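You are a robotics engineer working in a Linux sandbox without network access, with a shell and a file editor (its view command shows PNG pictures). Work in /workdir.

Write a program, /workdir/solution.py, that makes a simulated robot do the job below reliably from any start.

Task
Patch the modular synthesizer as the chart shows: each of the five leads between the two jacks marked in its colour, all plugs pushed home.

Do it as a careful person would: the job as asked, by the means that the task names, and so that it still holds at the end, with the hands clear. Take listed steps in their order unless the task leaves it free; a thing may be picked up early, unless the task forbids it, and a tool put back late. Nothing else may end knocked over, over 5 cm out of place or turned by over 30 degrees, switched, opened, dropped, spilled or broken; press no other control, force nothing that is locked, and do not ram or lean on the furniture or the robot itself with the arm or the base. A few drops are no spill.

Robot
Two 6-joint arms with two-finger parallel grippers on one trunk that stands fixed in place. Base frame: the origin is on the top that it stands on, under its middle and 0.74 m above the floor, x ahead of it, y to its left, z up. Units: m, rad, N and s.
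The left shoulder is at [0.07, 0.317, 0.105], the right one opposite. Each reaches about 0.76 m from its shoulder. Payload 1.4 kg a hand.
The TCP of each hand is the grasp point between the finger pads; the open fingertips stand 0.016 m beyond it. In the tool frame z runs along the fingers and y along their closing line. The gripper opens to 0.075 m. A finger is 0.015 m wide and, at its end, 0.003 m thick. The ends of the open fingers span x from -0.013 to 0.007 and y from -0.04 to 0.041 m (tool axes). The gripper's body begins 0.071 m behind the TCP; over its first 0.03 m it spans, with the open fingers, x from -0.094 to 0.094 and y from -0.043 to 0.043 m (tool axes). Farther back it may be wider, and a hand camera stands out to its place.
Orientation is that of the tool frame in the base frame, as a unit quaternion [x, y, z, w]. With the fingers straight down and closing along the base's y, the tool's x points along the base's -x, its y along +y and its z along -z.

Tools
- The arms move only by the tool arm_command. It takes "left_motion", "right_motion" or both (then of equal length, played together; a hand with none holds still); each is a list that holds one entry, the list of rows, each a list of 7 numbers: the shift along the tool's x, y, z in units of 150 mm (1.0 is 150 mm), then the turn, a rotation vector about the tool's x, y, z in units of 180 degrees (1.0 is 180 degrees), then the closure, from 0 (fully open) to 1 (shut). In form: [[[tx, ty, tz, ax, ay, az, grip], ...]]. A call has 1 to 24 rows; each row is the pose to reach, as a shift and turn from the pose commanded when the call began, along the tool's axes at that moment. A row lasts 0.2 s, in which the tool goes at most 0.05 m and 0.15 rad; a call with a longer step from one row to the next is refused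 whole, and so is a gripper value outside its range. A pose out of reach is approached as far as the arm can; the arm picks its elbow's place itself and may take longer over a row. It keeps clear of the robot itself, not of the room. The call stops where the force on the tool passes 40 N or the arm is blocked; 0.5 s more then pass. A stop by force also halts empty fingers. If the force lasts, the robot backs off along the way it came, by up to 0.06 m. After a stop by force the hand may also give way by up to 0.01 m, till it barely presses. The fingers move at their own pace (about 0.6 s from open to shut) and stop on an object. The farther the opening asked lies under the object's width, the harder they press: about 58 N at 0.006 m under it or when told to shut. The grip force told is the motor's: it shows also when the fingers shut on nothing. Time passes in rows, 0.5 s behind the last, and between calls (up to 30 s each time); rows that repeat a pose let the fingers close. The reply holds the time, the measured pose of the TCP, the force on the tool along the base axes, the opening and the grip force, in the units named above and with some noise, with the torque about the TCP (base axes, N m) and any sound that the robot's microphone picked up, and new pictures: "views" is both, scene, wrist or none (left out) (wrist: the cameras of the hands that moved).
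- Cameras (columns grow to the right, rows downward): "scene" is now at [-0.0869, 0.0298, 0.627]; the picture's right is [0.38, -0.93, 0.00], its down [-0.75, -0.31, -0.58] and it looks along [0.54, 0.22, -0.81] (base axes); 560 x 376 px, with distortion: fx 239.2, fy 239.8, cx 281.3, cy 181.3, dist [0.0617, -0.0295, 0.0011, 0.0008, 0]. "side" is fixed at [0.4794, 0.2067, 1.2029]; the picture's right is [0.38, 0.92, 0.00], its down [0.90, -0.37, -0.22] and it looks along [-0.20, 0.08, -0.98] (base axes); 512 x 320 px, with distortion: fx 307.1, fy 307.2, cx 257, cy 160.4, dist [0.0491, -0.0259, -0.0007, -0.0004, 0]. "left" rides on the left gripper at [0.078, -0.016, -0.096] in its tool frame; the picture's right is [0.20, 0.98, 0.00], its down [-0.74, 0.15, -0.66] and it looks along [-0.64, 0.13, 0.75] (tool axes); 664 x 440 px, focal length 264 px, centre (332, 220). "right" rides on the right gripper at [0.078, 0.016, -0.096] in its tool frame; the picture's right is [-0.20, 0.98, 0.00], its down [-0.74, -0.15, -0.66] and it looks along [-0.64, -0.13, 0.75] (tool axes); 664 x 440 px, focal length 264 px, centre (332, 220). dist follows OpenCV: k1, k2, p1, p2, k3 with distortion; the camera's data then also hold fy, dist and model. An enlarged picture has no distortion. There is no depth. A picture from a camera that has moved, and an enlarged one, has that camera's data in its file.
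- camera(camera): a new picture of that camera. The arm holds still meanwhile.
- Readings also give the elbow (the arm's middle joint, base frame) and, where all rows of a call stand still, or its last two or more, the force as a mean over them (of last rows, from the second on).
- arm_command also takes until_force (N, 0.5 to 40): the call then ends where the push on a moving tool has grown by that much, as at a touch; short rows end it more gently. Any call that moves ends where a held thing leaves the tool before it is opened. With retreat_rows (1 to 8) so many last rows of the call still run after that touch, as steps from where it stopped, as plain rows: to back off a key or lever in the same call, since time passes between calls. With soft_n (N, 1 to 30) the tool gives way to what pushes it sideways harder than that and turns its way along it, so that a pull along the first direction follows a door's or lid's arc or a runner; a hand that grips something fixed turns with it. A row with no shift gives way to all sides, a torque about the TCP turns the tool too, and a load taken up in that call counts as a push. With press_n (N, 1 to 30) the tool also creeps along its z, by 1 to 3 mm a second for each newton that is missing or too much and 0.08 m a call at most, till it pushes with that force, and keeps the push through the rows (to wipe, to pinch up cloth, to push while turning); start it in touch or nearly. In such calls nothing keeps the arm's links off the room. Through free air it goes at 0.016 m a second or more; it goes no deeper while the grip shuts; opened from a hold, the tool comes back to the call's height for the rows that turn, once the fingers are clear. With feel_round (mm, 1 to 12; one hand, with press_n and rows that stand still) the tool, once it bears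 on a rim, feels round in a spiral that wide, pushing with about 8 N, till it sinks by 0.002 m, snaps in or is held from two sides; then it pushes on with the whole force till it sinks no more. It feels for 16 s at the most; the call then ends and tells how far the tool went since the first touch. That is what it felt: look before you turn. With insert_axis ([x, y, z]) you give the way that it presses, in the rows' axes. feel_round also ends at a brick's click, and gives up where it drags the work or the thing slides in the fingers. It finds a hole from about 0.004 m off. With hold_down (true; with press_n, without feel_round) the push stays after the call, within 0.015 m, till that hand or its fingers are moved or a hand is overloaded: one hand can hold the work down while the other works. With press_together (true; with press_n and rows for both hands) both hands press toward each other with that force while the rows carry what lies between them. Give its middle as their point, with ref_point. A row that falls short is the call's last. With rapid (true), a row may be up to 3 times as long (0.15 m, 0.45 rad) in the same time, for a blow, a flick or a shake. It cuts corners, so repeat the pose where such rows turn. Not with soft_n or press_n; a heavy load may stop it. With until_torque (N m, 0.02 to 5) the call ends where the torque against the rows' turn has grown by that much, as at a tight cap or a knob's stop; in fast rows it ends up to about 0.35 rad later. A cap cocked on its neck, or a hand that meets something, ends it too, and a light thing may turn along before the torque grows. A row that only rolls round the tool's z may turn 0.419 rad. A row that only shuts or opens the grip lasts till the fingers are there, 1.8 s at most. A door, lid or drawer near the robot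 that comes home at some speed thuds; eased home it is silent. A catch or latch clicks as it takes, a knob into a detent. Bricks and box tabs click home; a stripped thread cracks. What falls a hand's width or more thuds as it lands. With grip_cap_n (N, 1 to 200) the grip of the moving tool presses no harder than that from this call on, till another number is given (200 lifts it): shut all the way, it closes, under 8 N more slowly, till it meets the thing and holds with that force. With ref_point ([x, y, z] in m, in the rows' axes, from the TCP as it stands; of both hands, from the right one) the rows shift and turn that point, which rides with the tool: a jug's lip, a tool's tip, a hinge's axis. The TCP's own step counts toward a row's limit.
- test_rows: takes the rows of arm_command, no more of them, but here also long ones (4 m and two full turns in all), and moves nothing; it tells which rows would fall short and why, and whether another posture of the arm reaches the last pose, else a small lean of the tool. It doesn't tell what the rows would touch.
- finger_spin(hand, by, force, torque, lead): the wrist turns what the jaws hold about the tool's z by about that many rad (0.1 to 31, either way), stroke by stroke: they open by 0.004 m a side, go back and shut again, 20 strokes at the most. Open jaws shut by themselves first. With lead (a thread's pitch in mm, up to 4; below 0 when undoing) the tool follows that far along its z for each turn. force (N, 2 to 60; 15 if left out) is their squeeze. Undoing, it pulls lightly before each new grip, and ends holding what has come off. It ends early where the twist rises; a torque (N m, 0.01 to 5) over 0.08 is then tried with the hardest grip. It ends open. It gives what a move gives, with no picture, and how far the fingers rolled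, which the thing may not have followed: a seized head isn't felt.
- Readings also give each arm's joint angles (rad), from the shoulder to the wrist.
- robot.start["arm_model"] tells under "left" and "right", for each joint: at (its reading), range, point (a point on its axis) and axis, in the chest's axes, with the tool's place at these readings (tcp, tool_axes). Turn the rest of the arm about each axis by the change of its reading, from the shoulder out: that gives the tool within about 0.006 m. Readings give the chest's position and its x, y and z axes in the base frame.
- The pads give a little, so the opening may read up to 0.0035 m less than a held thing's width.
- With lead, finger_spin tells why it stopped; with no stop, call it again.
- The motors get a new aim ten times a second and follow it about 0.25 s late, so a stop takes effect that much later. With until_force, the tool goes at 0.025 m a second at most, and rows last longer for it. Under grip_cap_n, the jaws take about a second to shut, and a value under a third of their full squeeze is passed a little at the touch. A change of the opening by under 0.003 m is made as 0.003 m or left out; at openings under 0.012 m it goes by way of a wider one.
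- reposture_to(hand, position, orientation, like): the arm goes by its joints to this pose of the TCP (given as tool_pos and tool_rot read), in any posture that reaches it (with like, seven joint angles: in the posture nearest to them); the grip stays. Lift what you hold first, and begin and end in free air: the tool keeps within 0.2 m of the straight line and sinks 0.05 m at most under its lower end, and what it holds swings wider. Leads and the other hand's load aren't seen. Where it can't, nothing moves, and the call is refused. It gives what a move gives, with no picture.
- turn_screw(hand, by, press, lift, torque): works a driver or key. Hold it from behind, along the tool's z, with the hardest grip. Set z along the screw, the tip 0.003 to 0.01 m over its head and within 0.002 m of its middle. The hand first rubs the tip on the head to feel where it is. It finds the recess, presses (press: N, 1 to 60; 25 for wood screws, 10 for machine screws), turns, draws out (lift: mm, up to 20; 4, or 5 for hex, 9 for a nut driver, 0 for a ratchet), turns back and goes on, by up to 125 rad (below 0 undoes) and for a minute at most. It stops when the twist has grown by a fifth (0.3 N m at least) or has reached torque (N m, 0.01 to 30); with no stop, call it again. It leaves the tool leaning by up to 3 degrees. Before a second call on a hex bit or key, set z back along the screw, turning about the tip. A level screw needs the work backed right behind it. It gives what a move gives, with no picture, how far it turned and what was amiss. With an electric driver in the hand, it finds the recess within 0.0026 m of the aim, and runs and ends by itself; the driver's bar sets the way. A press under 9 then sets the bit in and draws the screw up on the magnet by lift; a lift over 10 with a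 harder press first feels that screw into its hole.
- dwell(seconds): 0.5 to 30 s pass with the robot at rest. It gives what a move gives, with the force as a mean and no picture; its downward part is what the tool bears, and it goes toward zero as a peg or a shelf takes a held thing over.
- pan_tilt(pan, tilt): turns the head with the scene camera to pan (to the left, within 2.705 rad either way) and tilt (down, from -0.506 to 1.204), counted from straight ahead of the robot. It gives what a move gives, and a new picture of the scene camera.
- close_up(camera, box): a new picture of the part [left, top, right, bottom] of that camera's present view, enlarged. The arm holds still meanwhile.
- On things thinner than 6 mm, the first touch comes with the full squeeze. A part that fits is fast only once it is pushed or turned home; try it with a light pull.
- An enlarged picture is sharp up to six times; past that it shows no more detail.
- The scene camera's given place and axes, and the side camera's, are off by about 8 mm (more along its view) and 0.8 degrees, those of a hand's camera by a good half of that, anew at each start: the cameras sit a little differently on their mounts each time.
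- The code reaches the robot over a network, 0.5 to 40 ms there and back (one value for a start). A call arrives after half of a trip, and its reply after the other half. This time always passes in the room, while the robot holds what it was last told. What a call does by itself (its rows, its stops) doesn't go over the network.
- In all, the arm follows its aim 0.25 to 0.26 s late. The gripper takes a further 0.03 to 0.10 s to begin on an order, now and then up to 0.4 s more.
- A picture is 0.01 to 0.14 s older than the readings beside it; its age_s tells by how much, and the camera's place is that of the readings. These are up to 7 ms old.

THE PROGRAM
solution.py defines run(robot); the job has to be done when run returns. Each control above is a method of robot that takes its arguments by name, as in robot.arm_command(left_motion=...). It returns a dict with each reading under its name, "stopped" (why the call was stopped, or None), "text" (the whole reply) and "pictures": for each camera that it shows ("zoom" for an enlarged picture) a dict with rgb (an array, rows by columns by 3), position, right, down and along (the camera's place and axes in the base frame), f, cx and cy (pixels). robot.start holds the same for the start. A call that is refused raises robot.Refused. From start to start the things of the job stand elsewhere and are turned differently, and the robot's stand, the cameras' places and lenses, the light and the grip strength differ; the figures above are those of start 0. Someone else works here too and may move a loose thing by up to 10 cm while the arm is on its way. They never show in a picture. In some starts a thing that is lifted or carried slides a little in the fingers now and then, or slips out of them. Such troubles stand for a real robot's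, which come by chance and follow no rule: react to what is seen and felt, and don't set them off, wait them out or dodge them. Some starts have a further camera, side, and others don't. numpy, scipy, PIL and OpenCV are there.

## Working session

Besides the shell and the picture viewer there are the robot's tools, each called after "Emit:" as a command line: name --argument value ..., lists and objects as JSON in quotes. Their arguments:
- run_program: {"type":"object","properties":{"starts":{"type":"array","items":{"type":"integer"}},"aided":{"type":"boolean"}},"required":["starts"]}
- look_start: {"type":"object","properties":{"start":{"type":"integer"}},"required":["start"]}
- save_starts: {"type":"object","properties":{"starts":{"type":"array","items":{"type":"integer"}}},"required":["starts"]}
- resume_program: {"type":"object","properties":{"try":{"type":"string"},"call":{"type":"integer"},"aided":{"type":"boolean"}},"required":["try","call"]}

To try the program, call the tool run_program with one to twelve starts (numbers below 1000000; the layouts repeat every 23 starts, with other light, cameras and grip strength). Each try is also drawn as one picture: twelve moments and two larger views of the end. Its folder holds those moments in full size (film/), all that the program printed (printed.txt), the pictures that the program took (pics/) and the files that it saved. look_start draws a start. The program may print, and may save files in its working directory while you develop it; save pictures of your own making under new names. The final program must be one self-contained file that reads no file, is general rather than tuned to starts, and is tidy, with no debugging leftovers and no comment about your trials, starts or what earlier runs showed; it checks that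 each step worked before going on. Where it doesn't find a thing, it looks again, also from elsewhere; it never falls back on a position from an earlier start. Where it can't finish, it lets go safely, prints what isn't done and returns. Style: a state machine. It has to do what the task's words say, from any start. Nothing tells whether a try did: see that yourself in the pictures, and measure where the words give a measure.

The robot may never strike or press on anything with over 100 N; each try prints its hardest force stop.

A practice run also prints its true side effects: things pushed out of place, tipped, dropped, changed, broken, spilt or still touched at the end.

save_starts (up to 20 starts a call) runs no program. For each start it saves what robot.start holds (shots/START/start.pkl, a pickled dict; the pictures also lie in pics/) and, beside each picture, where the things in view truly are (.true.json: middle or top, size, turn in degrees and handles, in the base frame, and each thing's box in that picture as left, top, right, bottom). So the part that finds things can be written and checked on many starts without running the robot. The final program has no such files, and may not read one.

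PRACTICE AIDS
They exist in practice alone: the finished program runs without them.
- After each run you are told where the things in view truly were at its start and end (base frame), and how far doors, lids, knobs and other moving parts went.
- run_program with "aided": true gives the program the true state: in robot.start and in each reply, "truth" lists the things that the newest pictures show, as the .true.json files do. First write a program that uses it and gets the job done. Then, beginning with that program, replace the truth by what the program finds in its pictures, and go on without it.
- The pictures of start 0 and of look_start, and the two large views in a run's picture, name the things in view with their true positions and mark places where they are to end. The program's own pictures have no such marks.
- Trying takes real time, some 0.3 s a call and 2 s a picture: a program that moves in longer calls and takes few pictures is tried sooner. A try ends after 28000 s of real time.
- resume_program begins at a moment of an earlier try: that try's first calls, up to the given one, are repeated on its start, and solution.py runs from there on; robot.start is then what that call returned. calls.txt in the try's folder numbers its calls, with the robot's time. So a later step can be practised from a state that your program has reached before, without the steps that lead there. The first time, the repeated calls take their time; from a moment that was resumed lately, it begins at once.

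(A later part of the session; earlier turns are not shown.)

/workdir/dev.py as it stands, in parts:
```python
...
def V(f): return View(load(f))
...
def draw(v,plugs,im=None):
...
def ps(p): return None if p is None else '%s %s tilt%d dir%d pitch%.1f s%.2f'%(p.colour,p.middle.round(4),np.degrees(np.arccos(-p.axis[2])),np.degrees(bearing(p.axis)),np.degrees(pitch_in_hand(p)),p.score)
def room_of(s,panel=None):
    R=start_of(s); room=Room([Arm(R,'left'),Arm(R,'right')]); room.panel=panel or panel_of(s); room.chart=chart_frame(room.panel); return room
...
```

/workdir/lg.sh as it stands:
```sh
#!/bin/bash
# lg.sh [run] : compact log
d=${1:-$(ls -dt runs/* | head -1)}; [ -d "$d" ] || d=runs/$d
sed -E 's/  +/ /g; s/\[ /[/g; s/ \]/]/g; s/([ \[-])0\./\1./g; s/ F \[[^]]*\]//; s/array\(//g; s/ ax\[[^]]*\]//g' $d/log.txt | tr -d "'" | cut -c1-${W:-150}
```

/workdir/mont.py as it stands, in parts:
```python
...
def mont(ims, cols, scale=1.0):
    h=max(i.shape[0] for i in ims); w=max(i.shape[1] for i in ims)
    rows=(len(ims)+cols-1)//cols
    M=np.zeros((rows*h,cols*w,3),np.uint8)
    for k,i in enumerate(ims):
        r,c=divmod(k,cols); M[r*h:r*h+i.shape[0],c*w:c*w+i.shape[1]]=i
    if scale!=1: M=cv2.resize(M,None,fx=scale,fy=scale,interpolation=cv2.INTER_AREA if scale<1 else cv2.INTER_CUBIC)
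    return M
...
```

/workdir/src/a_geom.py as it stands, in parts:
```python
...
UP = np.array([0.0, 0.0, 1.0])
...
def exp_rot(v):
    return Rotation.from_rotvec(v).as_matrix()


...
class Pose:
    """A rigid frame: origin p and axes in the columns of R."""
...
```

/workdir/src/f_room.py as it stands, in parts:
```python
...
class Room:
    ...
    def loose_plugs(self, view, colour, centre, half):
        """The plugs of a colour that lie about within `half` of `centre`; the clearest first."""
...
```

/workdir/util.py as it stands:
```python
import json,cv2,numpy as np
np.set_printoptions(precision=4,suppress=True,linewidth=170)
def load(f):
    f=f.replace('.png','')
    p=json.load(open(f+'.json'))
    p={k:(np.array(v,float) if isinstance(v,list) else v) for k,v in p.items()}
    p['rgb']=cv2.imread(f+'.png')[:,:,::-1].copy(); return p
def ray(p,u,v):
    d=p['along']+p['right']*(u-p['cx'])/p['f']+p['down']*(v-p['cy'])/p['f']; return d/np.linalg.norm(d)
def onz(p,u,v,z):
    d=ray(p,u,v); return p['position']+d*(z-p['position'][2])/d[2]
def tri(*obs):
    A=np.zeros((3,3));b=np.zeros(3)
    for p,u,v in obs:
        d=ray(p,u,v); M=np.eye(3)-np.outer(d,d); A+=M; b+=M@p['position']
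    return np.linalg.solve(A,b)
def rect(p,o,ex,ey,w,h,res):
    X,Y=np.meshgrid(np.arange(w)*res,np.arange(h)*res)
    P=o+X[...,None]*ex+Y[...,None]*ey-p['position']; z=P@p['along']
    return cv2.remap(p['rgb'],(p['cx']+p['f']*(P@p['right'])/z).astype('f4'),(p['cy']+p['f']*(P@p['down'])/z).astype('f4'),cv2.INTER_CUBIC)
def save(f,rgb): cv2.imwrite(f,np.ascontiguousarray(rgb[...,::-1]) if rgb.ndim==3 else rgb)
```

```bash
cd /workdir && ./lg.sh 020_start2 | grep -v "route\|pic call" | sed -n 1,230p | cut -c1-140
```

```text
== survey None call 0 t0
 l t4.3 p [.08 .658 .18] z [.02 .29 -.96] f-93 err [1.1 -1.3 .] o .0751 .0
 r t7.3 p [.273 -.356 .22] z [.33 -.09 -.94] f165 err [.6 .8 -.1] o .0751 .1
 panel [.2094 .2032 .0714] [-.1 .3 -1.] 15
== choose_lead None call 4 t9
== search yellow call 4 t9
 loose [yellow [.247 -.1781 .0086] dir59 pitch77 s0.99, yellow [.2809 -.2008 .0074] dir56 pitch87 s0.99]
 grip (left, True, yellow [.247 -.1781 .0086] dir59 pitch77 s0.99, [.24, -.14, -.96]), 59)
== approach yellow call 6 t11
 l t29.4 p [.23 -.168 .083] z [.25 -.14 -.96] f59 err [.8 .2 2.8] o .0337 .0
 loose [yellow [.2497 -.1789 .0139] dir56 pitch86 s0.96, yellow [.2829 -.2043 .0093] dir53 pitch94 s0.65]
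 grip (left, True, yellow [.2497 -.1789 .0139] dir56 pitch86 s0.96, [.04, -.19, -.98]), 55)
 l t31.1 p [.248 -.174 .047] z [.04 -.2 -.98] f54 err [-.4 -.3 5.4] o .0337 .1
 loose [yellow [.2508 -.1802 .0129] dir55 pitch91 s0.95, yellow [.283 -.2029 .0123] dir55 pitch91 s0.73]
 grip (left, True, yellow [.2508 -.1802 .0129] dir55 pitch91 s0.95, [.03, -.19, -.98]), 53)
 l t32.5 p [.25 -.175 .043] z [.04 -.19 -.98] f54 err [-.1 .1 2.3] o .0337 .0
 l t33.2 p [.249 -.175 .041] z [.03 -.19 -.98] f53 err [-.6 -.1 2.6] o .0337 .1
== take yellow call 15 t33
 l t34.5 p [.249 -.18 .023] z [.03 -.2 -.98] f53 err [-1.1 .7 9.9] o .0337 .2
 l t35.3 p [.25 -.179 .024] z [.03 -.2 -.98] f53 err [-. -.2 4.7] o .0337 .0
 l t36.6 p [.25 -.18 .024] z [.03 -.2 -.98] f53 err [-.3 -.5 4.7] o .0126 52.8
HITCH stopped in row 5 (left hand): the held thing left the tool; the commanded pose is now the measured one
== recover yellow call 19 t38
 l t39.3 p [.248 -.168 .085] z [.04 -.2 -.98] f53 err [-.4 -.2 .1] o .0329 .1
 l t41.0 p [.248 -.168 .161] z [.1 -.38 -.92] f52 err [.3 . -3.7] o .0329 .0
== choose_lead yellow call 21 t41
== search yellow call 21 t41
 loose [yellow [.281 -.2005 .0078] dir59 pitch80 s0.98, yellow [.2523 -.1692 .0086] dir57 pitch76 s0.98]
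 grip (left, True, yellow [.2523 -.1692 .0086] dir57 pitch76 s0.98, [.12, -.08, -.99]), 57)
== approach yellow call 22 t41
 l t43.3 p [.243 -.166 .082] z [.15 -.18 -.97] f57 err [-.5 -1.7 .8] o .0329 .1
 loose [yellow [.2536 -.1713 .0129] dir51 pitch90 s0.95, yellow [.2809 -.2045 .01] dir53 pitch94 s0.73]
 grip (left, True, yellow [.2536 -.1713 .0129] dir51 pitch90 s0.95, [.11, -.09, -.99]), 51)
 l t44.9 p [.248 -.171 .042] z [.11 -.09 -.99] f51 err [-2.1 -2. .8] o .0329 .1
 loose [yellow [.2566 -.1708 .0128] dir52 pitch90 s0.98, yellow [.2838 -.2022 .0118] dir56 pitch90 s0.77]
 grip (left, True, yellow [.2566 -.1708 .0128] dir52 pitch90 s0.98, [.11, -.08, -.99]), 52)
 l t46.1 p [.251 -.171 .042] z [.11 -.09 -.99] f51 err [-2.1 -1.9 1.6] o .0329 .0
 l t47.0 p [.254 -.169 .038] z [.11 -.08 -.99] f52 err [-1.8 -1.7 -.9] o .0329 .2
== take yellow call 28 t47
 l t48.4 p [.255 -.168 .022] z [.11 -.08 -.99] f52 err [-3.5 .8 9.3] o .0329 .4
 l t49.1 p [.255 -.168 .023] z [.11 -.08 -.99] f52 err [-2.7 .3 3.6] o .0329 .1
 l t50.5 p [.255 -.17 .022] z [.11 -.08 -.99] f52 err [-2.3 -.9 2.9] o .0126 53.0
 l t52.0 p [.25 -.166 .08] z [.13 -.18 -.97] f52 err [1.7 -.8 -3.6] o .0126 52.4
== choose_jack yellow call 32 t52
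== turn_plug yellow call 32 t52
 held yellow [-.002 .003 .0115] dir0 pitch87 s0.91 tip [.0455 .003 .014]
 pivot ([.246, .032, .031]), push, 88, slant, 57, [-30., .]), L0.049, cord .00)
 l t56.7 p [.241 -.023 .061] z [-.01 -.49 -.87] f88 err [-1.5 .9 -2.9] o .0126 53.0
 l t57.4 p [.242 -.022 .061] z [-.02 -.49 -.87] f89 err [-1.2 1.4 -3.2] o .0133 6.1
 l t58.7 p [.243 .003 .063] z [-.02 -.49 -.87] f89 err [.3 .3 -1.7] o .0133 5.5
 l t62.5 p [.244 .023 .089] z [. -.05 -1.] f88 err [.7 -10.3 .4] o .0133 4.9
 l t63.2 p [.245 .024 .089] z [. -.05 -1.] f88 err [1.2 -12.4 .2] o .0133 4.8
 l t64.2 p [.245 .024 .089] z [. -.05 -1.] f88 err [1. -12.3 .1] o .0126 52.6
 l t65.5 p [.241 -.01 .088] z [-.01 -.01 -1.] f89 err [-1.9 .1 -1.3] o .0126 53.3
== turn_plug yellow call 40 t66
 held yellow [-.0051 .0028 .013] dir0 pitch23 s0.80 tip [.0138 .0028 .0566]
 pivot ([.246, .032, .031]), push, 88, slant, 23, [., 6.]), L0.046, cord .00)
 l t66.5 p [.241 -.005 .081] z [-.02 . -1.] f89 err [-2.5 -.6 -3.2] o .0126 52.9
 l t67.8 p [.242 -.005 .082] z [-.01 . -1.] f88 err [-1.5 -.6 -3.1] o .0133 5.5
 l t69.1 p [.241 .02 .083] z [-.01 -. -1.] f88 err [-2.4 -1.9 -1.5] o .0133 5.4
 l t71.7 p [.243 .022 .087] z [-. .04 -1.] f88 err [-.5 -11.2 -1.4] o .0133 5.5
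 l t72.4 p [.244 .023 .086] z [-. .05 -1.] f88 err [-.2 -13.2 -1.9] o .0133 4.7
 l t73.3 p [.244 .023 .086] z [. .05 -1.] f88 err [-.1 -13.1 -2.3] o .0126 53.1
 l t74.7 p [.241 -.011 .088] z [-.01 .09 -1.] f88 err [-2.2 . -.7] o .0126 53.1
== turn_plug yellow call 48 t75
 held yellow [-.0048 .0024 .0122] dir1 pitch18 s0.79 tip [.0099 .0028 .0573]
== carry yellow call 49 t75
 stance (2, 1) r0.178 [(0.00, 98), (0.02, 91), (0.03, 105)]
 l t79.0 p [.207 .209 .181] z [.04 -.3 -.95] f98 err [.1 .5 -.2] o .0126 52.4
 l t80.2 p [.206 .21 .141] z [.03 -.3 -.95] f98 err [-.6 .8 -.1] o .0126 53.3
 held yellow [-.0039 .0023 .0106] dir0 pitch18 s0.75 tip [.011 .0025 .0558]
 panel [.2147 .2036 .0658] [-1.5 1. -2.8] 10
== align yellow call 53 t80
 l t81.3 p [.213 .21 .131] z [.03 -.34 -.94] f98 err [-.8 .6 -.1] o .0126 53.2
 tip [.2 -.3 11.] tilt [.3 -.1] k0.980
 l t82.1 p [.214 .21 .127] z [.02 -.33 -.94] f98 err [-.1 .5 .4] o .0126 52.6
 tip [.4 .2 7.5] tilt [-.2 .3] k0.980
 l t82.8 p [.213 .209 .124] z [.02 -.34 -.94] f98 err [-.5 -. -.7] o .0126 52.9
 tip [-.3 -.7 3.9] tilt [-.1 -.2] k0.980
 panel [.215 .2042 .0659] [-1.5 .8 -2.7] 9
 tip [-.6 -1.2 3.9] tilt [-.2 -.1] k0.980
 l t83.7 p [.213 .21 .123] z [.02 -.34 -.94] f98 err [-.4 -.3 -1.2] o .0126 52.6
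 tip [-.1 -.3 3.5] tilt [-.2 -.1] k0.980
 panel [.2154 .2045 .0659] [-1.5 .8 -2.8] 9
 tip [-.4 -.7 3.4] tilt [-.2 -.1] k0.980
== enter yellow call 59 t84
 l t85.7 p [.213 .21 .115] z [.03 -.34 -.94] f98 err [-.6 -. 6.] o .0126 52.5
 panel [.2151 .2045 .0657] [-1.5 .8 -2.8] 9
 tip [.3 -.3 -4.6] tilt [.4 -.5] k0.980
 l t86.6 p [.213 .21 .116] z [-. -.31 -.95] f98 err [-1.3 3.4 -13.9] o .0126 53.2
 panel [.2146 .2038 .0666] [-1.6 .9 -2.9] 8
== align yellow call 63 t87
 l t87.5 p [.219 .204 .14] z [.06 -.35 -.93] f98 err [3. 1. -.5] o .0126 53.3
 tip [6.2 -3.4 24.5] tilt [2.3 -1.] k0.942
 l t88.4 p [.212 .206 .124] z [.02 -.34 -.94] f99 err [1.2 1. .9] o .0126 53.6
 tip [-2.3 -.3 8.3] tilt [-.5 -.2] k0.942
 l t89.1 p [.213 .205 .124] z [.01 -.34 -.94] f98 err [-.3 .5 3.6] o .0126 53.0
 tip [-2.1 -.8 7.7] tilt [-.7 -.2] k0.942
 panel [.2155 .204 .0657] [-1.6 .8 -2.9] 9
 tip [-3. -1. 8.5] tilt [-.7 -.3] k0.942
 l t90.1 p [.212 .205 .123] z [.03 -.34 -.94] f98 err [-3.6 -. 7.9] o .0126 53.0
 tip [-3.2 -1. 8.2] tilt [.2 -.2] k0.942
 l t90.8 p [.212 .206 .123] z [.03 -.35 -.94] f98 err [-6.2 .2 11.9] o .0126 53.2
 tip [-2.4 -.6 8.] tilt [.2 -.6] k0.942
 l t91.5 p [.213 .206 .122] z [.02 -.34 -.94] f98 err [-8.2 .7 15.] o .0126 52.8
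 tip [-2.3 -.2 7.1] tilt [-.2 -.5] k0.942
 l t92.3 p [.213 .205 .121] z [.02 -.33 -.94] f98 err [-10.5 -.1 17.2] o .0126 53.2
 tip [-2.4 -.9 6.1] tilt [-.2 .] k0.942
 l t93.1 p [.213 .206 .121] z [.02 -.34 -.94] f98 err [-12.2 -.1 19.4] o .0126 52.9
 tip [-2.1 -.3 6.2] tilt [-.3 -.1] k0.942
 l t93.9 p [.214 .206 .121] z [.02 -.34 -.94] f98 err [-13.7 -. 21.5] o .0126 53.5
 tip [-1.8 -.2 6.1] tilt [-.3 -.1] k0.942
== enter yellow call 73 t94
 l t95.8 p [.226 .18 .097] z [.04 -.43 -.9] f96 err [-1.9 -24.9 15.4] o .0129 52.0
 panel [.2187 .2091 .0632] [-.3 .4 -2.7] 9
 tip [11.5 -34.6 -15.2] tilt [1.5 -6.9] k0.942
 l t97.5 p [.225 .202 .086] z [.01 -.32 -.95] f97 err [11.2 -13. 6.2] o .0122 52.7
 l t99.1 p [.226 .204 .086] z [.03 -.32 -.95] f97 err [-.4 -2.9 .3] o .0122 53.2
== regrip yellow call 77 t99
 l t99.8 p [.227 .205 .086] z [.03 -.32 -.95] f97 err [.4 -2.2 .3] o .0244 .0
 l t101.2 p [.216 .21 .1] z [.02 -.2 -.98] f97 err [-.9 -.7 -1.2] o .0244 .0
 l t102.0 p [.218 .209 .101] z [.02 -.21 -.98] f97 err [-.9 -.5 -1.4] o .0244 .1
 l t103.3 p [.218 .209 .101] z [.02 -.21 -.98] f97 err [-.9 -.5 -1.4] o .0 37.0
HITCH the plug has left the jack
== recover yellow call 82 t103
 l t104.2 p [.218 .209 .101] z [.02 -.21 -.98] f97 err [-.9 -.6 -1.4] o .0329 .0
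 l t106.0 p [.218 .21 .181] z [.06 -.23 -.97] f96 err [-.2 .5 -1.2] o .0329 .1
== choose_lead yellow call 84 t106
== search yellow call 84 t106
 l t108.6 p [.233 .2 .219] z [.26 -.16 -.95] f149 err [-.5 .5 -1.2] o .0329 .0
 loose []
 grip False
 l t110.7 p [.258 .282 .22] z [.31 -.03 -.95] f174 err [-.9 -.7 -.5] o .0329 .0
 loose []
 grip False
 loose [yellow [.2737 -.0487 .007] dir-35 pitch91 s0.99, yellow [.2332 .1975 .0732] dir99 pitch-81 s0.56]
 grip (left, True, yellow [.2737 -.0487 .007] dir-35 pitch91 s0.99, [.24, -.14, -.96]), 148)
== approach yellow call 89 t111
 l t117.1 p [.251 -.035 .083] z [.24 -.15 -.96] f148 err [.3 -1. 3.9] o .0329 .1
 loose [yellow [.2677 -.049 .0097] dir-37 pitch93 s0.95]
 grip (left, True, yellow [.2677 -.049 .0097] dir-37 pitch93 s0.95, [.23, -.15, -.96]), 146)
 l t118.4 p [.256 -.042 .04] z [.23 -.15 -.96] f146 err [.2 -1. 1.8] o .0329 .1
 loose [yellow [.2703 -.0484 .0097] dir-36 pitch92 s0.92]
 grip (left, True, yellow [.2703 -.0484 .0097] dir-36 pitch92 s0.92, [.23, -.15, -.96]), 147)
 l t119.5 p [.258 -.041 .038] z [.23 -.15 -.96] f147 err [.3 -.7 .2] o .0329 .1
 l t120.2 p [.258 -.041 .039] z [.23 -.15 -.96] f147 err [.6 -1.7 .9] o .0329 .0
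== take yellow call 95 t120
 l t121.5 p [.262 -.045 .019] z [.23 -.16 -.96] f147 err [-1.5 -1.6 6.6] o .0329 .0
 l t122.3 p [.262 -.045 .02] z [.23 -.16 -.96] f147 err [-1.1 -2.3 3.4] o .0329 .1
 l t123.6 p [.263 -.047 .02] z [.24 -.16 -.96] f147 err [-.3 -3.9 3.1] o .0126 53.4
 l t125.2 p [.249 -.034 .076] z [.22 -.15 -.96] f146 err [1.2 -.2 -3.] o .0126 52.7
== choose_jack yellow call 99 t125
== turn_plug yellow call 99 t125
 held yellow [-.0032 .0023 .0099] dir179 pitch-70 s0.86 tip [-.0479 .0027 .0259]
 pivot ([.286, .032, .031]), push, 52, slant, 60, [-10., 14.]), L0.038, cord .00)
 l t129.3 p [.251 -.016 .054] z [-.1 -.13 -.99] f-127 err [-.7 .3 -2.1] o .0126 52.9
 l t130.1 p [.251 -.015 .055] z [-.11 -.14 -.98] f-127 err [-.5 1.2 -1.2] o .0133 6.5
 l t131.4 p [.264 -.005 .061] z [-.12 -.17 -.98] f-127 err [-3.8 -9.4 4.3] o .0133 5.7
 l t135.2 p [.284 .018 .075] z [.15 .16 -.98] f-127 err [.6 -7.4 1.3] o .0133 4.6
 l t136.1 p [.285 .02 .074] z [.15 .16 -.98] f-127 err [-2.2 -10.8 .4] o .0133 3.9
 l t136.8 p [.285 .021 .074] z [.14 .15 -.98] f-127 err [-3.9 -13. .6] o .0133 3.3
 l t137.8 p [.287 .021 .075] z [.14 .15 -.98] f-127 err [-2.4 -12.5 1.3] o .0122 53.1
 l t139.1 p [.255 -.01 .074] z [.14 .19 -.97] f-127 err [-2.2 -.9 .5] o .0122 53.2
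== turn_plug yellow call 108 t139
 held yellow [.0054 .0022 .0145] dir-177 pitch-11 s0.60 tip [-.0039 .0018 .061]
 pivot ([.286, .032, .031]), push, 52, slant, 21, [10., 20.]), L0.039, cord .00)
 l t140.5 p [.267 .006 .08] z [.1 .14 -.98] f-127 err [-1.9 -.5 -2.1] o .0122 53.3
 l t141.8 p [.266 .007 .081] z [.1 .14 -.98] f-127 err [-2.6 .2 -1.7] o .0129 6.1
 l t143.6 p [.282 .023 .08] z [.1 .13 -.99] f-127 err [-2.3 -4.7 -1.9] o .0129 5.2
 l t146.6 p [.288 .026 .086] z [.2 .24 -.95] f-126 err [-.4 -7. -.1] o .0133 4.3
 l t147.6 p [.291 .028 .086] z [.2 .23 -.95] f-127 err [-1.9 -11.1 .1] o .0133 4.8
 l t148.3 p [.292 .029 .086] z [.2 .23 -.95] f-127 err [-2.8 -12.2 .5] o .0133 4.8
 l t149.1 p [.294 .03 .086] z [.2 .23 -.95] f-127 err [-2.7 -13.4 .7] o .0133 4.6
 l t150.0 p [.294 .03 .086] z [.2 .22 -.96] f-126 err [-2.2 -13.2 .6] o .0122 52.9
 l t151.3 p [.261 -.003 .085] z [.19 .26 -.95] f-126 err [-1.1 -1.4 -.7] o .0122 53.1
== turn_plug yellow call 118 t151
 held yellow [.0076 .0024 .0164] dir0 pitch9 s0.98 tip [.0157 .0024 .0631]
== carry yellow call 119 t151
 stance (2, 1) r0.178 [(0.11, -107), (0.13, -114), (0.16, -121)]
 l t155.5 p [.213 .211 .181] z [.23 .08 -.97] f-106 err [-1.1 -.9 -1.7] o .0122 52.8
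 l t156.6 p [.212 .212 .143] z [.06 .16 -.99] f-108 err [-1.2 -.2 .4] o .0122 53.4
 held yellow [.0072 .0025 .0167] dir0 pitch9 s0.95 tip [.0147 .0026 .0636]
 panel [.2069 .2004 .0664] [-1.1 1.2 -2.5] 6
== align yellow call 123 t157
 l t157.8 p [.213 .21 .134] z [.03 .13 -.99] f-108 err [-.6 -.4 .6] o .0122 52.9
 tip [.4 -.2 11.3] tilt [-.2 -.] k0.942
 l t158.5 p [.213 .21 .132] z [.03 .13 -.99] f-108 err [-.3 -.2 2.9] o .0122 53.3
 tip [.2 .2 9.2] tilt [. .] k0.942
 l t159.3 p [.212 .21 .132] z [.04 .13 -.99] f-107 err [-1.2 -.3 6.7] o .0122 53.0
 tip [-.3 -.3 8.8] tilt [.6 -.1] k0.942
 panel [.207 .2002 .0663] [-1. 1.1 -2.6] 6
 tip [-.5 -.2 8.9] tilt [.5 -.2] k0.942
== enter yellow call 127 t159
 l t161.4 p [.21 .21 .128] z [.05 .12 -.99] f-108 err [-3.2 .6 24.4] o .0122 52.7
 panel [.2057 .2 .0632] [-.7 1.9 -2.7] 6
 tip [-.2 .1 8.8] tilt [1.9 -.8] k0.942
 l t162.5 p [.212 .206 .141] z [.02 .14 -.99] f-108 err [-.3 1.8 -2.1] o .0122 53.2
 panel [.2061 .1998 .0667] [-1.1 1.3 -2.6] 6
== align yellow call 131 t162
 l t163.4 p [.211 .203 .144] z [.03 .13 -.99] f-107 err [-.7 .4 -1.1] o .0122 53.6
 tip [-.2 -1.4 11.9] tilt [. .1] k1.001
 l t164.2 p [.212 .204 .139] z [.02 .12 -.99] f-108 err [-.6 .3 -.9] o .0122 53.1
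 tip [-.2 -.5 7.2] tilt [-.2 -.4] k1.001
 l t164.9 p [.212 .205 .138] z [.03 .13 -.99] f-107 err [-.2 .4 -.3] o .0122 53.3
 tip [.4 .3 5.7] tilt [-. .2] k1.001
 panel [.2068 .1998 .0669] [-1.1 1.2 -2.7] 7
 tip [-.3 .2 5.5] tilt [-.2 .1] k1.001
== enter yellow call 135 t165
 l t166.8 p [.211 .205 .123] z [.03 .14 -.99] f-108 err [-.5 1.5 2.3] o .0122 53.3
 panel [.2069 .2 .0667] [-1.2 1.2 -2.6] 7
 tip [-.5 1.2 -9.2] tilt [.1 .4] k1.001
 l t168.3 p [.211 .206 .119] z [.03 .14 -.99] f-108 err [5.7 -5.3 10.9] o .0122 52.9
 l t169.6 p [.211 .205 .118] z [.02 .14 -.99] f-108 err [-.2 .4 -2.] o .0122 53.0
== regrip yellow call 139 t170
 l t170.6 p [.211 .204 .119] z [.03 .14 -.99] f-108 err [-.1 -.1 -1.2] o .0244 .0
 l t171.4 p [.212 .205 .118] z [.01 .08 -1.] f-108 err [-.4 .3 -.2] o .0244 .0
 l t172.1 p [.212 .204 .117] z [.01 .08 -1.] f-108 err [-.1 -.2 .4] o .0244 .1
 l t173.5 p [.212 .205 .117] z [.01 .08 -1.] f-108 err [-.2 .1 .4] o .0122 53.5
== press yellow call 144 t174
 l t175.0 p [.212 .205 .113] z [.01 .09 -1.] f-108 err [5.3 -8.2 11.4] o .0122 53.1
 l t176.2 p [.211 .206 .111] z [.01 .09 -1.] f-108 err [8.6 -13.1 17.3] o .0122 53.1
 l t177.3 p [.211 .206 .109] z [. .09 -1.] f-108 err [12.3 -17.8 22.1] o .0122 52.6
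 l t178.4 p [.211 .207 .099] z [-.01 .11 -.99] f-108 err [16. -22.6 19.1] o .0122 53.0 heard: snap
 l t179.6 p [.21 .207 .097] z [-.01 .1 -.99] f-108 err [17. -23. 27.4] o .0122 52.8
 l t182.3 p [.211 .205 .101] z [.01 .09 -1.] f-108 err [.3 -1.6 -.7] o .0122 53.3
== check yellow call 150 t182
 l t183.6 p [.211 .205 .101] z [.01 .09 -1.] f-108 err [.5 -1.4 -.8] o .0281 .1
 panel [.2069 .2004 .0673] [-1.2 1. -2.7] 7
 standing (2, 1) rise -.0003 s0.95
== withdraw yellow call 152 t184
```

View /workdir/runs/020_start2/film.png

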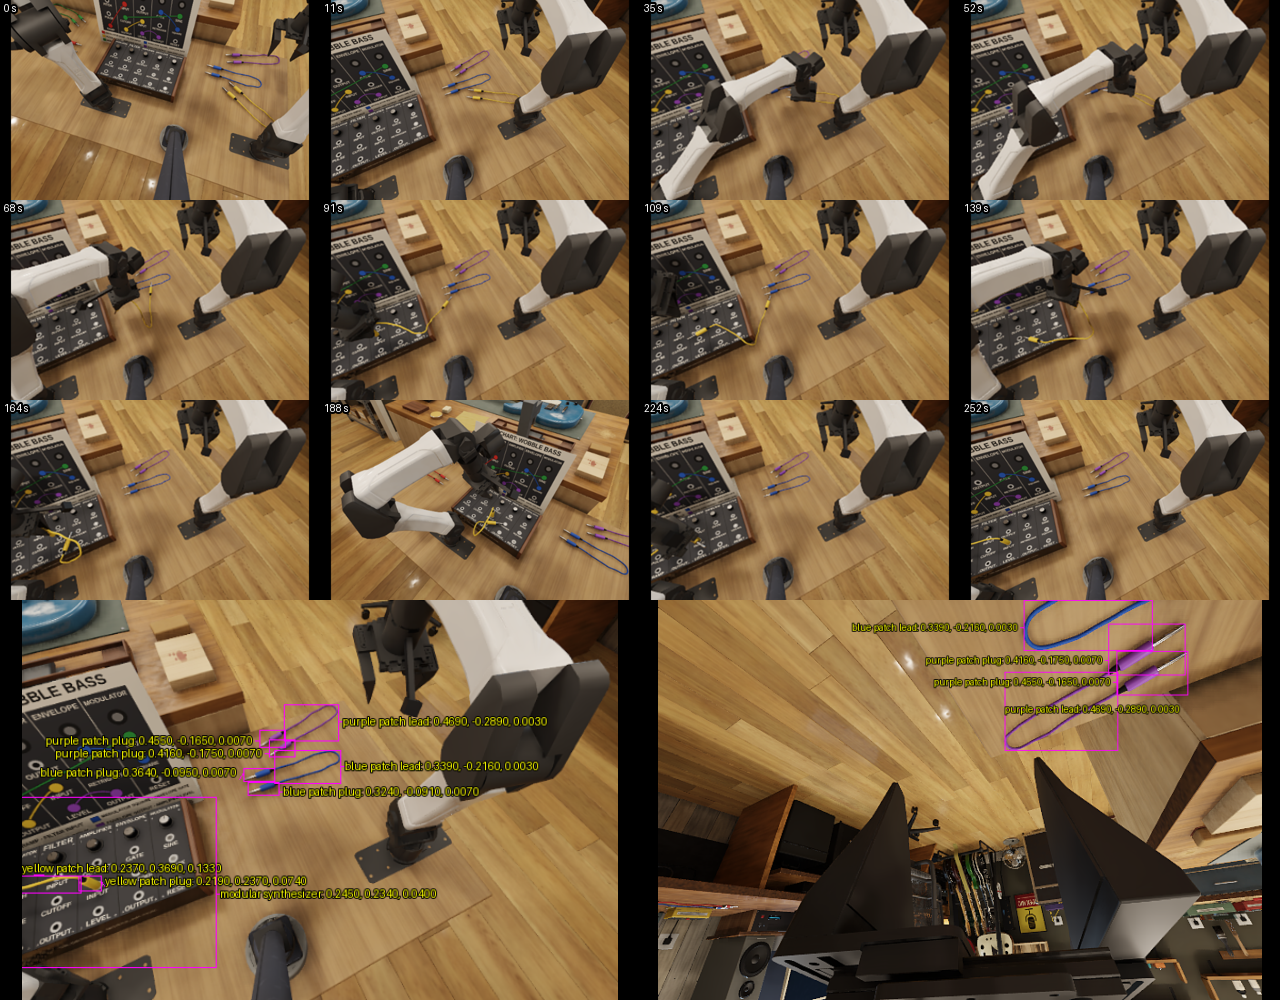

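```bash
cd /workdir && ./lg.sh 020_start2 | grep -v "route" | awk '/call 152 /{f=1} f' | cut -c1-150 | head -120
```

```text
 pic call 152 camera left (y, [.186, .18, .073], 90) (y, [.213, .205, .074], 0)
 panel [.2069 .2004 .0673] [-1.2 1. -2.7] 7
 standing (2, 1) rise -.0003 s0.95
== withdraw yellow call 152 t184
 l t186.0 p [.211 .206 .209] z [.37 -.06 -.93] f-106 err [.4 .1 -2.3] o .0281 .0
 pic call 154 pan_tilt (y, [.186, .18, .073], 90) (y, [.213, .205, .074], 0)
 pic call 155 close_up scene (y, [.186, .18, .073], 90) (y, [.213, .205, .074], 0)
== choose_lead yellow call 155 t188
== search yellow call 155 t188
 pic call 156 pan_tilt (y, [.186, .18, .073], 90) (y, [.213, .205, .074], 0)
 pic call 157 close_up scene (y, [.186, .18, .073], 90) (y, [.213, .205, .074], 0)
 loose [yellow [.1836 .1928 .0745] dir117 pitch-101 s0.54]
 grip (left, True, yellow [.1836 .1928 .0745] dir117 pitch-101 s0.54, [.4 , .36, -.84]), 121)
== approach yellow call 157 t190
 l t196.9 p [.152 .164 .141] z [.43 .22 -.87] f121 err [-.7 -.4 1.] o .0333 .1
 pic call 160 close_up left (y, [.186, .18, .073], 90) (y, [.213, .205, .074], 0)
 loose [yellow [.179 .1955 .0749] dir-59 pitch100 s0.98, yellow [.1209 .1416 .1191] dir142 pitch-134 s0.73, yellow [.1214 .1975 .033] dir56 pitch148 s
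 grip (left, True, yellow [.1209 .1416 .1191] dir142 pitch-134 s0.73, [.11, -.09, -.99]), 142)
 l t199.7 p [.152 .164 .141] z [.43 .22 -.87] f121 err [-.9 -.4 1.1] o .0333 .1
== approach yellow call 161 t200
 l t201.4 p [.113 .147 .193] z [.15 -.18 -.97] f142 err [-. -1.4 -.9] o .0333 .0
 pic call 163 close_up left (y, [.186, .18, .073], 90) (y, [.213, .205, .074], 0)
 loose [yellow [.1772 .1898 .0742] dir-59 pitch99 s0.95, yellow [.1561 .1561 .009] dir145 pitch-102 s0.72]
 grip (left, True, yellow [.1772 .1898 .0742] dir-59 pitch99 s0.95, [.06, -.12, -.99]), 116)
 l t203.8 p [.113 .147 .193] z [.15 -.18 -.97] f142 err [-. -1.2 -.7] o .0333 .1
== approach yellow call 164 t204
 l t205.8 p [.166 .205 .147] z [.05 -.12 -.99] f116 err [-3.4 .6 .2] o .0333 .1
 pic call 166 close_up left (y, [.198, .176, .073], 90) (y, [.213, .205, .074], 1)
 loose [yellow [.198 .1868 .0736] dir-97 pitch-94 s0.77, yellow [.103 .1993 .0215] dir-2 pitch87 s0.75, yellow [.1165 .1985 .021] dir0 pitch87 s0.74, 
 grip (left, True, yellow [.198 .1868 .0736] dir-97 pitch-94 s0.77, [-.05, -.27, -.96]), 78)
 l t208.2 p [.166 .206 .147] z [.05 -.12 -.99] f116 err [-3.3 .9 -.1] o .0333 .0
== approach yellow call 167 t208
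 l t209.9 p [.201 .215 .144] z [-.06 -.26 -.96] f79 err [-2.2 1.6 -1.] o .0333 .1
 pic call 169 close_up left (y, [.169, .183, .073], 90) (y, [.213, .205, .074], 1)
 loose [yellow [.1793 .1883 .0752] dir-142 pitch-91 s0.79]
 grip (left, True, yellow [.1793 .1883 .0752] dir-142 pitch-91 s0.79, [-.12, -.08, -.99]), 33)
 l t211.3 p [.201 .215 .144] z [-.07 -.26 -.96] f79 err [-2. 1.5 -1.1] o .0333 .1
== approach yellow call 170 t211
 l t213.4 p [.194 .198 .147] z [-.04 -.15 -.99] f33 err [.5 -.1 -.2] o .0333 .1
 pic call 172 close_up left (y, [.167, .176, .073], 90) (y, [.213, .205, .074], 1)
 loose [yellow [.0932 .1868 .0045] dir117 pitch-90 s0.78, yellow [.1779 .1815 .0784] dir-141 pitch-93 s0.73]
 grip (left, True, yellow [.1779 .1815 .0784] dir-141 pitch-93 s0.73, [-.11, -.08, -.99]), 34)
 l t215.5 p [.187 .188 .106] z [-.11 -.09 -.99] f34 err [.7 .1 .4] o .0333 .2
 pic call 174 close_up left (y, [.167, .176, .073], 90) (y, [.213, .205, .074], 1)
 loose [yellow [.1781 .1813 .0764] dir-141 pitch-91 s0.99]
 grip (left, True, yellow [.1781 .1813 .0764] dir-141 pitch-91 s0.99, [-.23, -.16, -.96]), 34)
 l t217.3 p [.19 .189 .102] z [-.22 -.16 -.96] f34 err [-.4 -.3 -1.4] o .0333 .1
 l t218.1 p [.19 .19 .104] z [-.23 -.15 -.96] f34 err [-.1 -.2 -1.7] o .0333 .2
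== take yellow call 176 t218
 l t219.4 p [.185 .186 .084] z [-.23 -.15 -.96] f34 err [1.1 .5 3.2] o .0333 .1
 l t220.1 p [.185 .186 .083] z [-.22 -.15 -.96] f34 err [1.7 .7 5.9] o .0333 .1
 l t220.9 p [.185 .187 .084] z [-.22 -.15 -.96] f34 err [.8 .6 2.6] o .0333 .1
 l t222.2 p [.185 .186 .083] z [-.23 -.16 -.96] f34 err [.6 .2 2.4] o .0126 52.8
 l t223.8 p [.198 .196 .143] z [-.11 -.24 -.96] f32 err [-2. .1 -2.1] o .0126 52.4
== choose_jack yellow call 181 t224
== turn_plug yellow call 181 t224
 pic call 182 close_up left (y, [.178, .185, .132], 87) (y, [.213, .205, .074], 1)
 held yellow [-.0074 .002 .0094] dir-179 pitch-72 s0.55 tip [-.0528 .0019 .0233]
 pivot ([.251, .371, .031]), push, -82, slant, 52, [-20., 7.]), L0.051, cord .30)
 l t228.8 p [.236 .426 .067] z [-.06 .3 -.95] f96 err [-4. -7.9 -3.9] o .0126 52.9
 l t230.0 p [.235 .426 .066] z [-.07 .3 -.95] f96 err [-5.3 -7.2 -4.7] o .0133 6.0
 l t231.9 p [.241 .41 .071] z [-.05 .34 -.94] f97 err [-2.5 2. .] o .0133 4.7
 l t235.6 p [.249 .382 .09] z [.02 -.1 -1.] f97 err [.6 4.1 .3] o .0133 5.3
 l t236.5 p [.25 .377 .09] z [.02 -.09 -1.] f98 err [1. 6.8 .4] o .0133 5.2
 l t237.5 p [.25 .375 .091] z [.02 -.07 -1.] f98 err [.1 10.3 1.2] o .0133 4.9
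 l t238.2 p [.251 .373 .092] z [.02 -.07 -1.] f98 err [.3 11.3 1.5] o .0133 5.0
 l t238.9 p [.251 .371 .092] z [.02 -.06 -1.] f98 err [.2 12.5 1.7] o .0133 4.6
 l t239.9 p [.251 .371 .092] z [.02 -.05 -1.] f98 err [.2 12.3 1.9] o .0122 53.0
 l t241.4 p [.239 .418 .087] z [-. -.12 -.99] f97 err [-3.2 -2.7 -2.8] o .0122 53.6
== turn_plug yellow call 192 t241
 pic call 193 close_up left (y, [.235, .423, .059], 14) (y, [.213, .205, .074], 1)
 held yellow [.0065 .0026 .0178] dir1 pitch16 s0.93 tip [.0202 .0029 .0633]
 pivot ([.251, .371, .031]), push, -91, slant, 26, [10., 13.]), L0.057, cord .26)
 l t250.2 p [.248 .41 .11] z [. -.23 -.97] f-91 err [-6.4 -13.1 20.4] o .0129 53.2
HITCH the arm did not get there
== recover yellow call 195 t250
 l t251.0 p [.248 .41 .11] z [. -.23 -.97] f-91 err [-6.5 -13.1 20.4] o .0129 53.1
 l t252.1 p [.248 .412 .133] z [-.02 -.22 -.97] f-91 err [-6.4 -11.7 2.8] o .0126 53.7
```

```bash
cd /workdir && cat dev.py; cat t8.py; ls runs/020_start2/pics | grep png | tail -22 | tr '\n' ' '; cat mont.py
```

```text
import glob,json,time,pickle,sys
for _f in sorted(glob.glob('/workdir/src/*.py')): exec(compile(open(_f).read(),_f,'exec'))
from util import load,save
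from mont import mont
def V(f): return View(load(f))
def true_panel(c,yaw):
    R=exp_rot(UP*np.radians(yaw+90)); return Pose(np.array([c[0],c[1],PANEL_Z])+R@[-0.028,0,0],R)
def draw(v,plugs,im=None):
    im=v.rgb.copy() if im is None else im
    for p in plugs:
        fr=p.frame(v.pose.p)
        for o in (BARREL,SHAFT,BOOT):
            h=silhouette(v,fr,o,10)[3]
            cv2.polylines(im,[np.round(h*8).astype(np.int32)],True,(0,255,255),1,cv2.LINE_AA,3)
        u=v.project(p.middle); cv2.putText(im,'%.2f'%p.score,(int(u[0])+12,int(u[1])),0,0.4,(255,255,255),1)
    return im
def truth(s):
    T={}
    for f in sorted(glob.glob('/workdir/shots/%d/pics/*.true.json'%s)):
        d=json.load(open(f))
        for t in (d if isinstance(d,list) else d.get('things',d)): T[(t['name'],tuple(t['centre']))]=t
    return list(T.values())
def start_of(s):
    class R: start=pickle.load(open('/workdir/shots/%d/start.pkl'%s,'rb'))
    return R
def panel_of(s):
    t=[t for k in range(s%23,40,23) for t in truth(k) if 'synth' in t['name']]; return true_panel(t[0]['centre'],t[0]['yaw']) if t else None
def ps(p): return None if p is None else '%s %s tilt%d dir%d pitch%.1f s%.2f'%(p.colour,p.middle.round(4),np.degrees(np.arccos(-p.axis[2])),np.degrees(bearing(p.axis)),np.degrees(pitch_in_hand(p)),p.score)
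def room_of(s,panel=None):
    R=start_of(s); room=Room([Arm(R,'left'),Arm(R,'right')]); room.panel=panel or panel_of(s); room.chart=chart_frame(room.panel); return room
np.set_printoptions(precision=4,suppress=True,linewidth=200)
from dev import *
ims=[]
cases=[('020_start0',0,'038_zoom','048_left',(2,1),0.091,0),('020_start0',0,'100_zoom','111_left',(1,2),0.092,6),('020_start2',2,'065_zoom','075_left',(2,1),0.095,18),('020_start2',2,'146_zoom','162_left',(2,1),0.094,9)]
for run,s,z,f,jack,tz,p0 in cases:
    room=room_of(s); mount=room.arms[0].mount
    v=V('runs/%s/pics/%s'%(run,z)); v.pose=mount
    h=held_plug(v,plug_in_hand('yellow',np.radians(p0)))
    w=V('runs/%s/pics/%s'%(run,f)); tool=w.pose*mount.inverse()
    panel,seen=fit_panel(w,search_panel(w,room.panel,0.025,0.15),0.1)
    P=tool.inverse()*panel
    depth=0.030-(tz-0.074)
    ttip=P.out(jack_place(jack)-UP*depth); tmid=P.out(jack_place(jack)+UP*(0.0475-depth))
    w2=V('runs/%s/pics/%s'%(run,f)); w2.pose=mount; h2=held_plug(w2,h)
    print(z,ps(h),'\n   same pic',ps(h2),'\n   true mid',tmid,'pitch %.1f'%np.degrees(np.arctan2(-P.R[0,2],-P.R[2,2])),'tip',ttip,'model tip',h.tip,'dist ratio %.3f'%(np.linalg.norm(tmid-mount.p)/np.linalg.norm(h.middle-mount.p)),len(seen))
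    ims.append(draw(v,[h])[40:400,150:510])
    ims.append(cv2.resize(draw(w2,[h])[170:270,260:360],(360,360),interpolation=cv2.INTER_CUBIC))
save('v/a.png',mont(ims[::2]+ims[1::2],4))
131_zoom.png 142_zoom.png 146_zoom.png 147_left.png 151_left.png 153_left.png 155_left.png 160_left.png 162_left.png 179_left.png 181_scene.png 182_zoom.png 183_scene.png 184_zoom.png 187_zoom.png 191_zoom.png 194_zoom.png 197_zoom.png 201_zoom.png 203_zoom.png 212_zoom.png 224_zoom.png import sys, cv2, numpy as np
def mont(ims, cols, scale=1.0):
    h=max(i.shape[0] for i in ims); w=max(i.shape[1] for i in ims)
    rows=(len(ims)+cols-1)//cols
    M=np.zeros((rows*h,cols*w,3),np.uint8)
    for k,i in enumerate(ims):
        r,c=divmod(k,cols); M[r*h:r*h+i.shape[0],c*w:c*w+i.shape[1]]=i
    if scale!=1: M=cv2.resize(M,None,fx=scale,fy=scale,interpolation=cv2.INTER_AREA if scale<1 else cv2.INTER_CUBIC)
    return M
if __name__=='__main__':
    out,cols,scale=sys.argv[1],int(sys.argv[2]),float(sys.argv[3])
    ims=[]
    for f in sys.argv[4:]:
        i=cv2.imread(f)
        cv2.putText(i,f.replace('/pics','').replace('.png','')[-26:],(3,14),0,0.5,(0,255,255),1)
        ims.append(i)
    cv2.imwrite(out,mont(ims,cols,scale))
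```

```bash
cd /workdir && cat > t9.py <<'E'
from dev import *
room=room_of(2,Pose([.2094,.2032,.066],exp_rot(UP*np.radians(-1)))); room.seated[(2,1)]='yellow'
ims=[]
for f in ['184','187','191','194','197','201']:
    v=V('runs/020_start2/pics/%s_zoom'%f)
    pl=room.loose_plugs(v,'yellow',np.array([.18,.19,.074]),0.09)
    print(f,[ps(p) for p in pl])
    ims.append(draw(v,pl))
save('v/a.png',mont(ims,3,0.7))
E
python3 t9.py
```

```text
184 ['yellow [0.1832 0.1943 0.0738] tilt92 dir-61 pitch84.3 s0.54']
187 ['yellow [0.179  0.1955 0.0749] tilt84 dir-59 pitch100.0 s0.98', 'yellow [0.1215 0.1412 0.1196] tilt52 dir142 pitch-134.3 s0.72', 'yellow [0.1213 0.1974 0.033 ] tilt48 dir56 pitch148.1 s0.55', 'yellow [0.1084 0.1806 0.0555] tilt39 dir50 pitch152.7 s0.45']
191 ['yellow [0.1772 0.1898 0.0742] tilt85 dir-59 pitch99.3 s0.95', 'yellow [0.1566 0.1558 0.0089] tilt79 dir146 pitch-102.5 s0.73']
194 ['yellow [0.1981 0.187  0.0735] tilt91 dir-98 pitch-79.0 s0.76', 'yellow [0.104  0.1993 0.0217] tilt92 dir-2 pitch87.7 s0.76', 'yellow [0.1166 0.1985 0.0208] tilt91 dir0 pitch88.1 s0.74', 'yellow [0.252  0.1842 0.0727] tilt89 dir148 pitch-90.5 s0.54']
197 ['yellow [0.1794 0.1884 0.0753] tilt88 dir-142 pitch-91.3 s0.80']
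201 ['yellow [0.0932 0.1872 0.0047] tilt90 dir117 pitch-90.0 s0.78', 'yellow [0.1781 0.1817 0.0788] tilt87 dir-141 pitch-93.8 s0.72']
```

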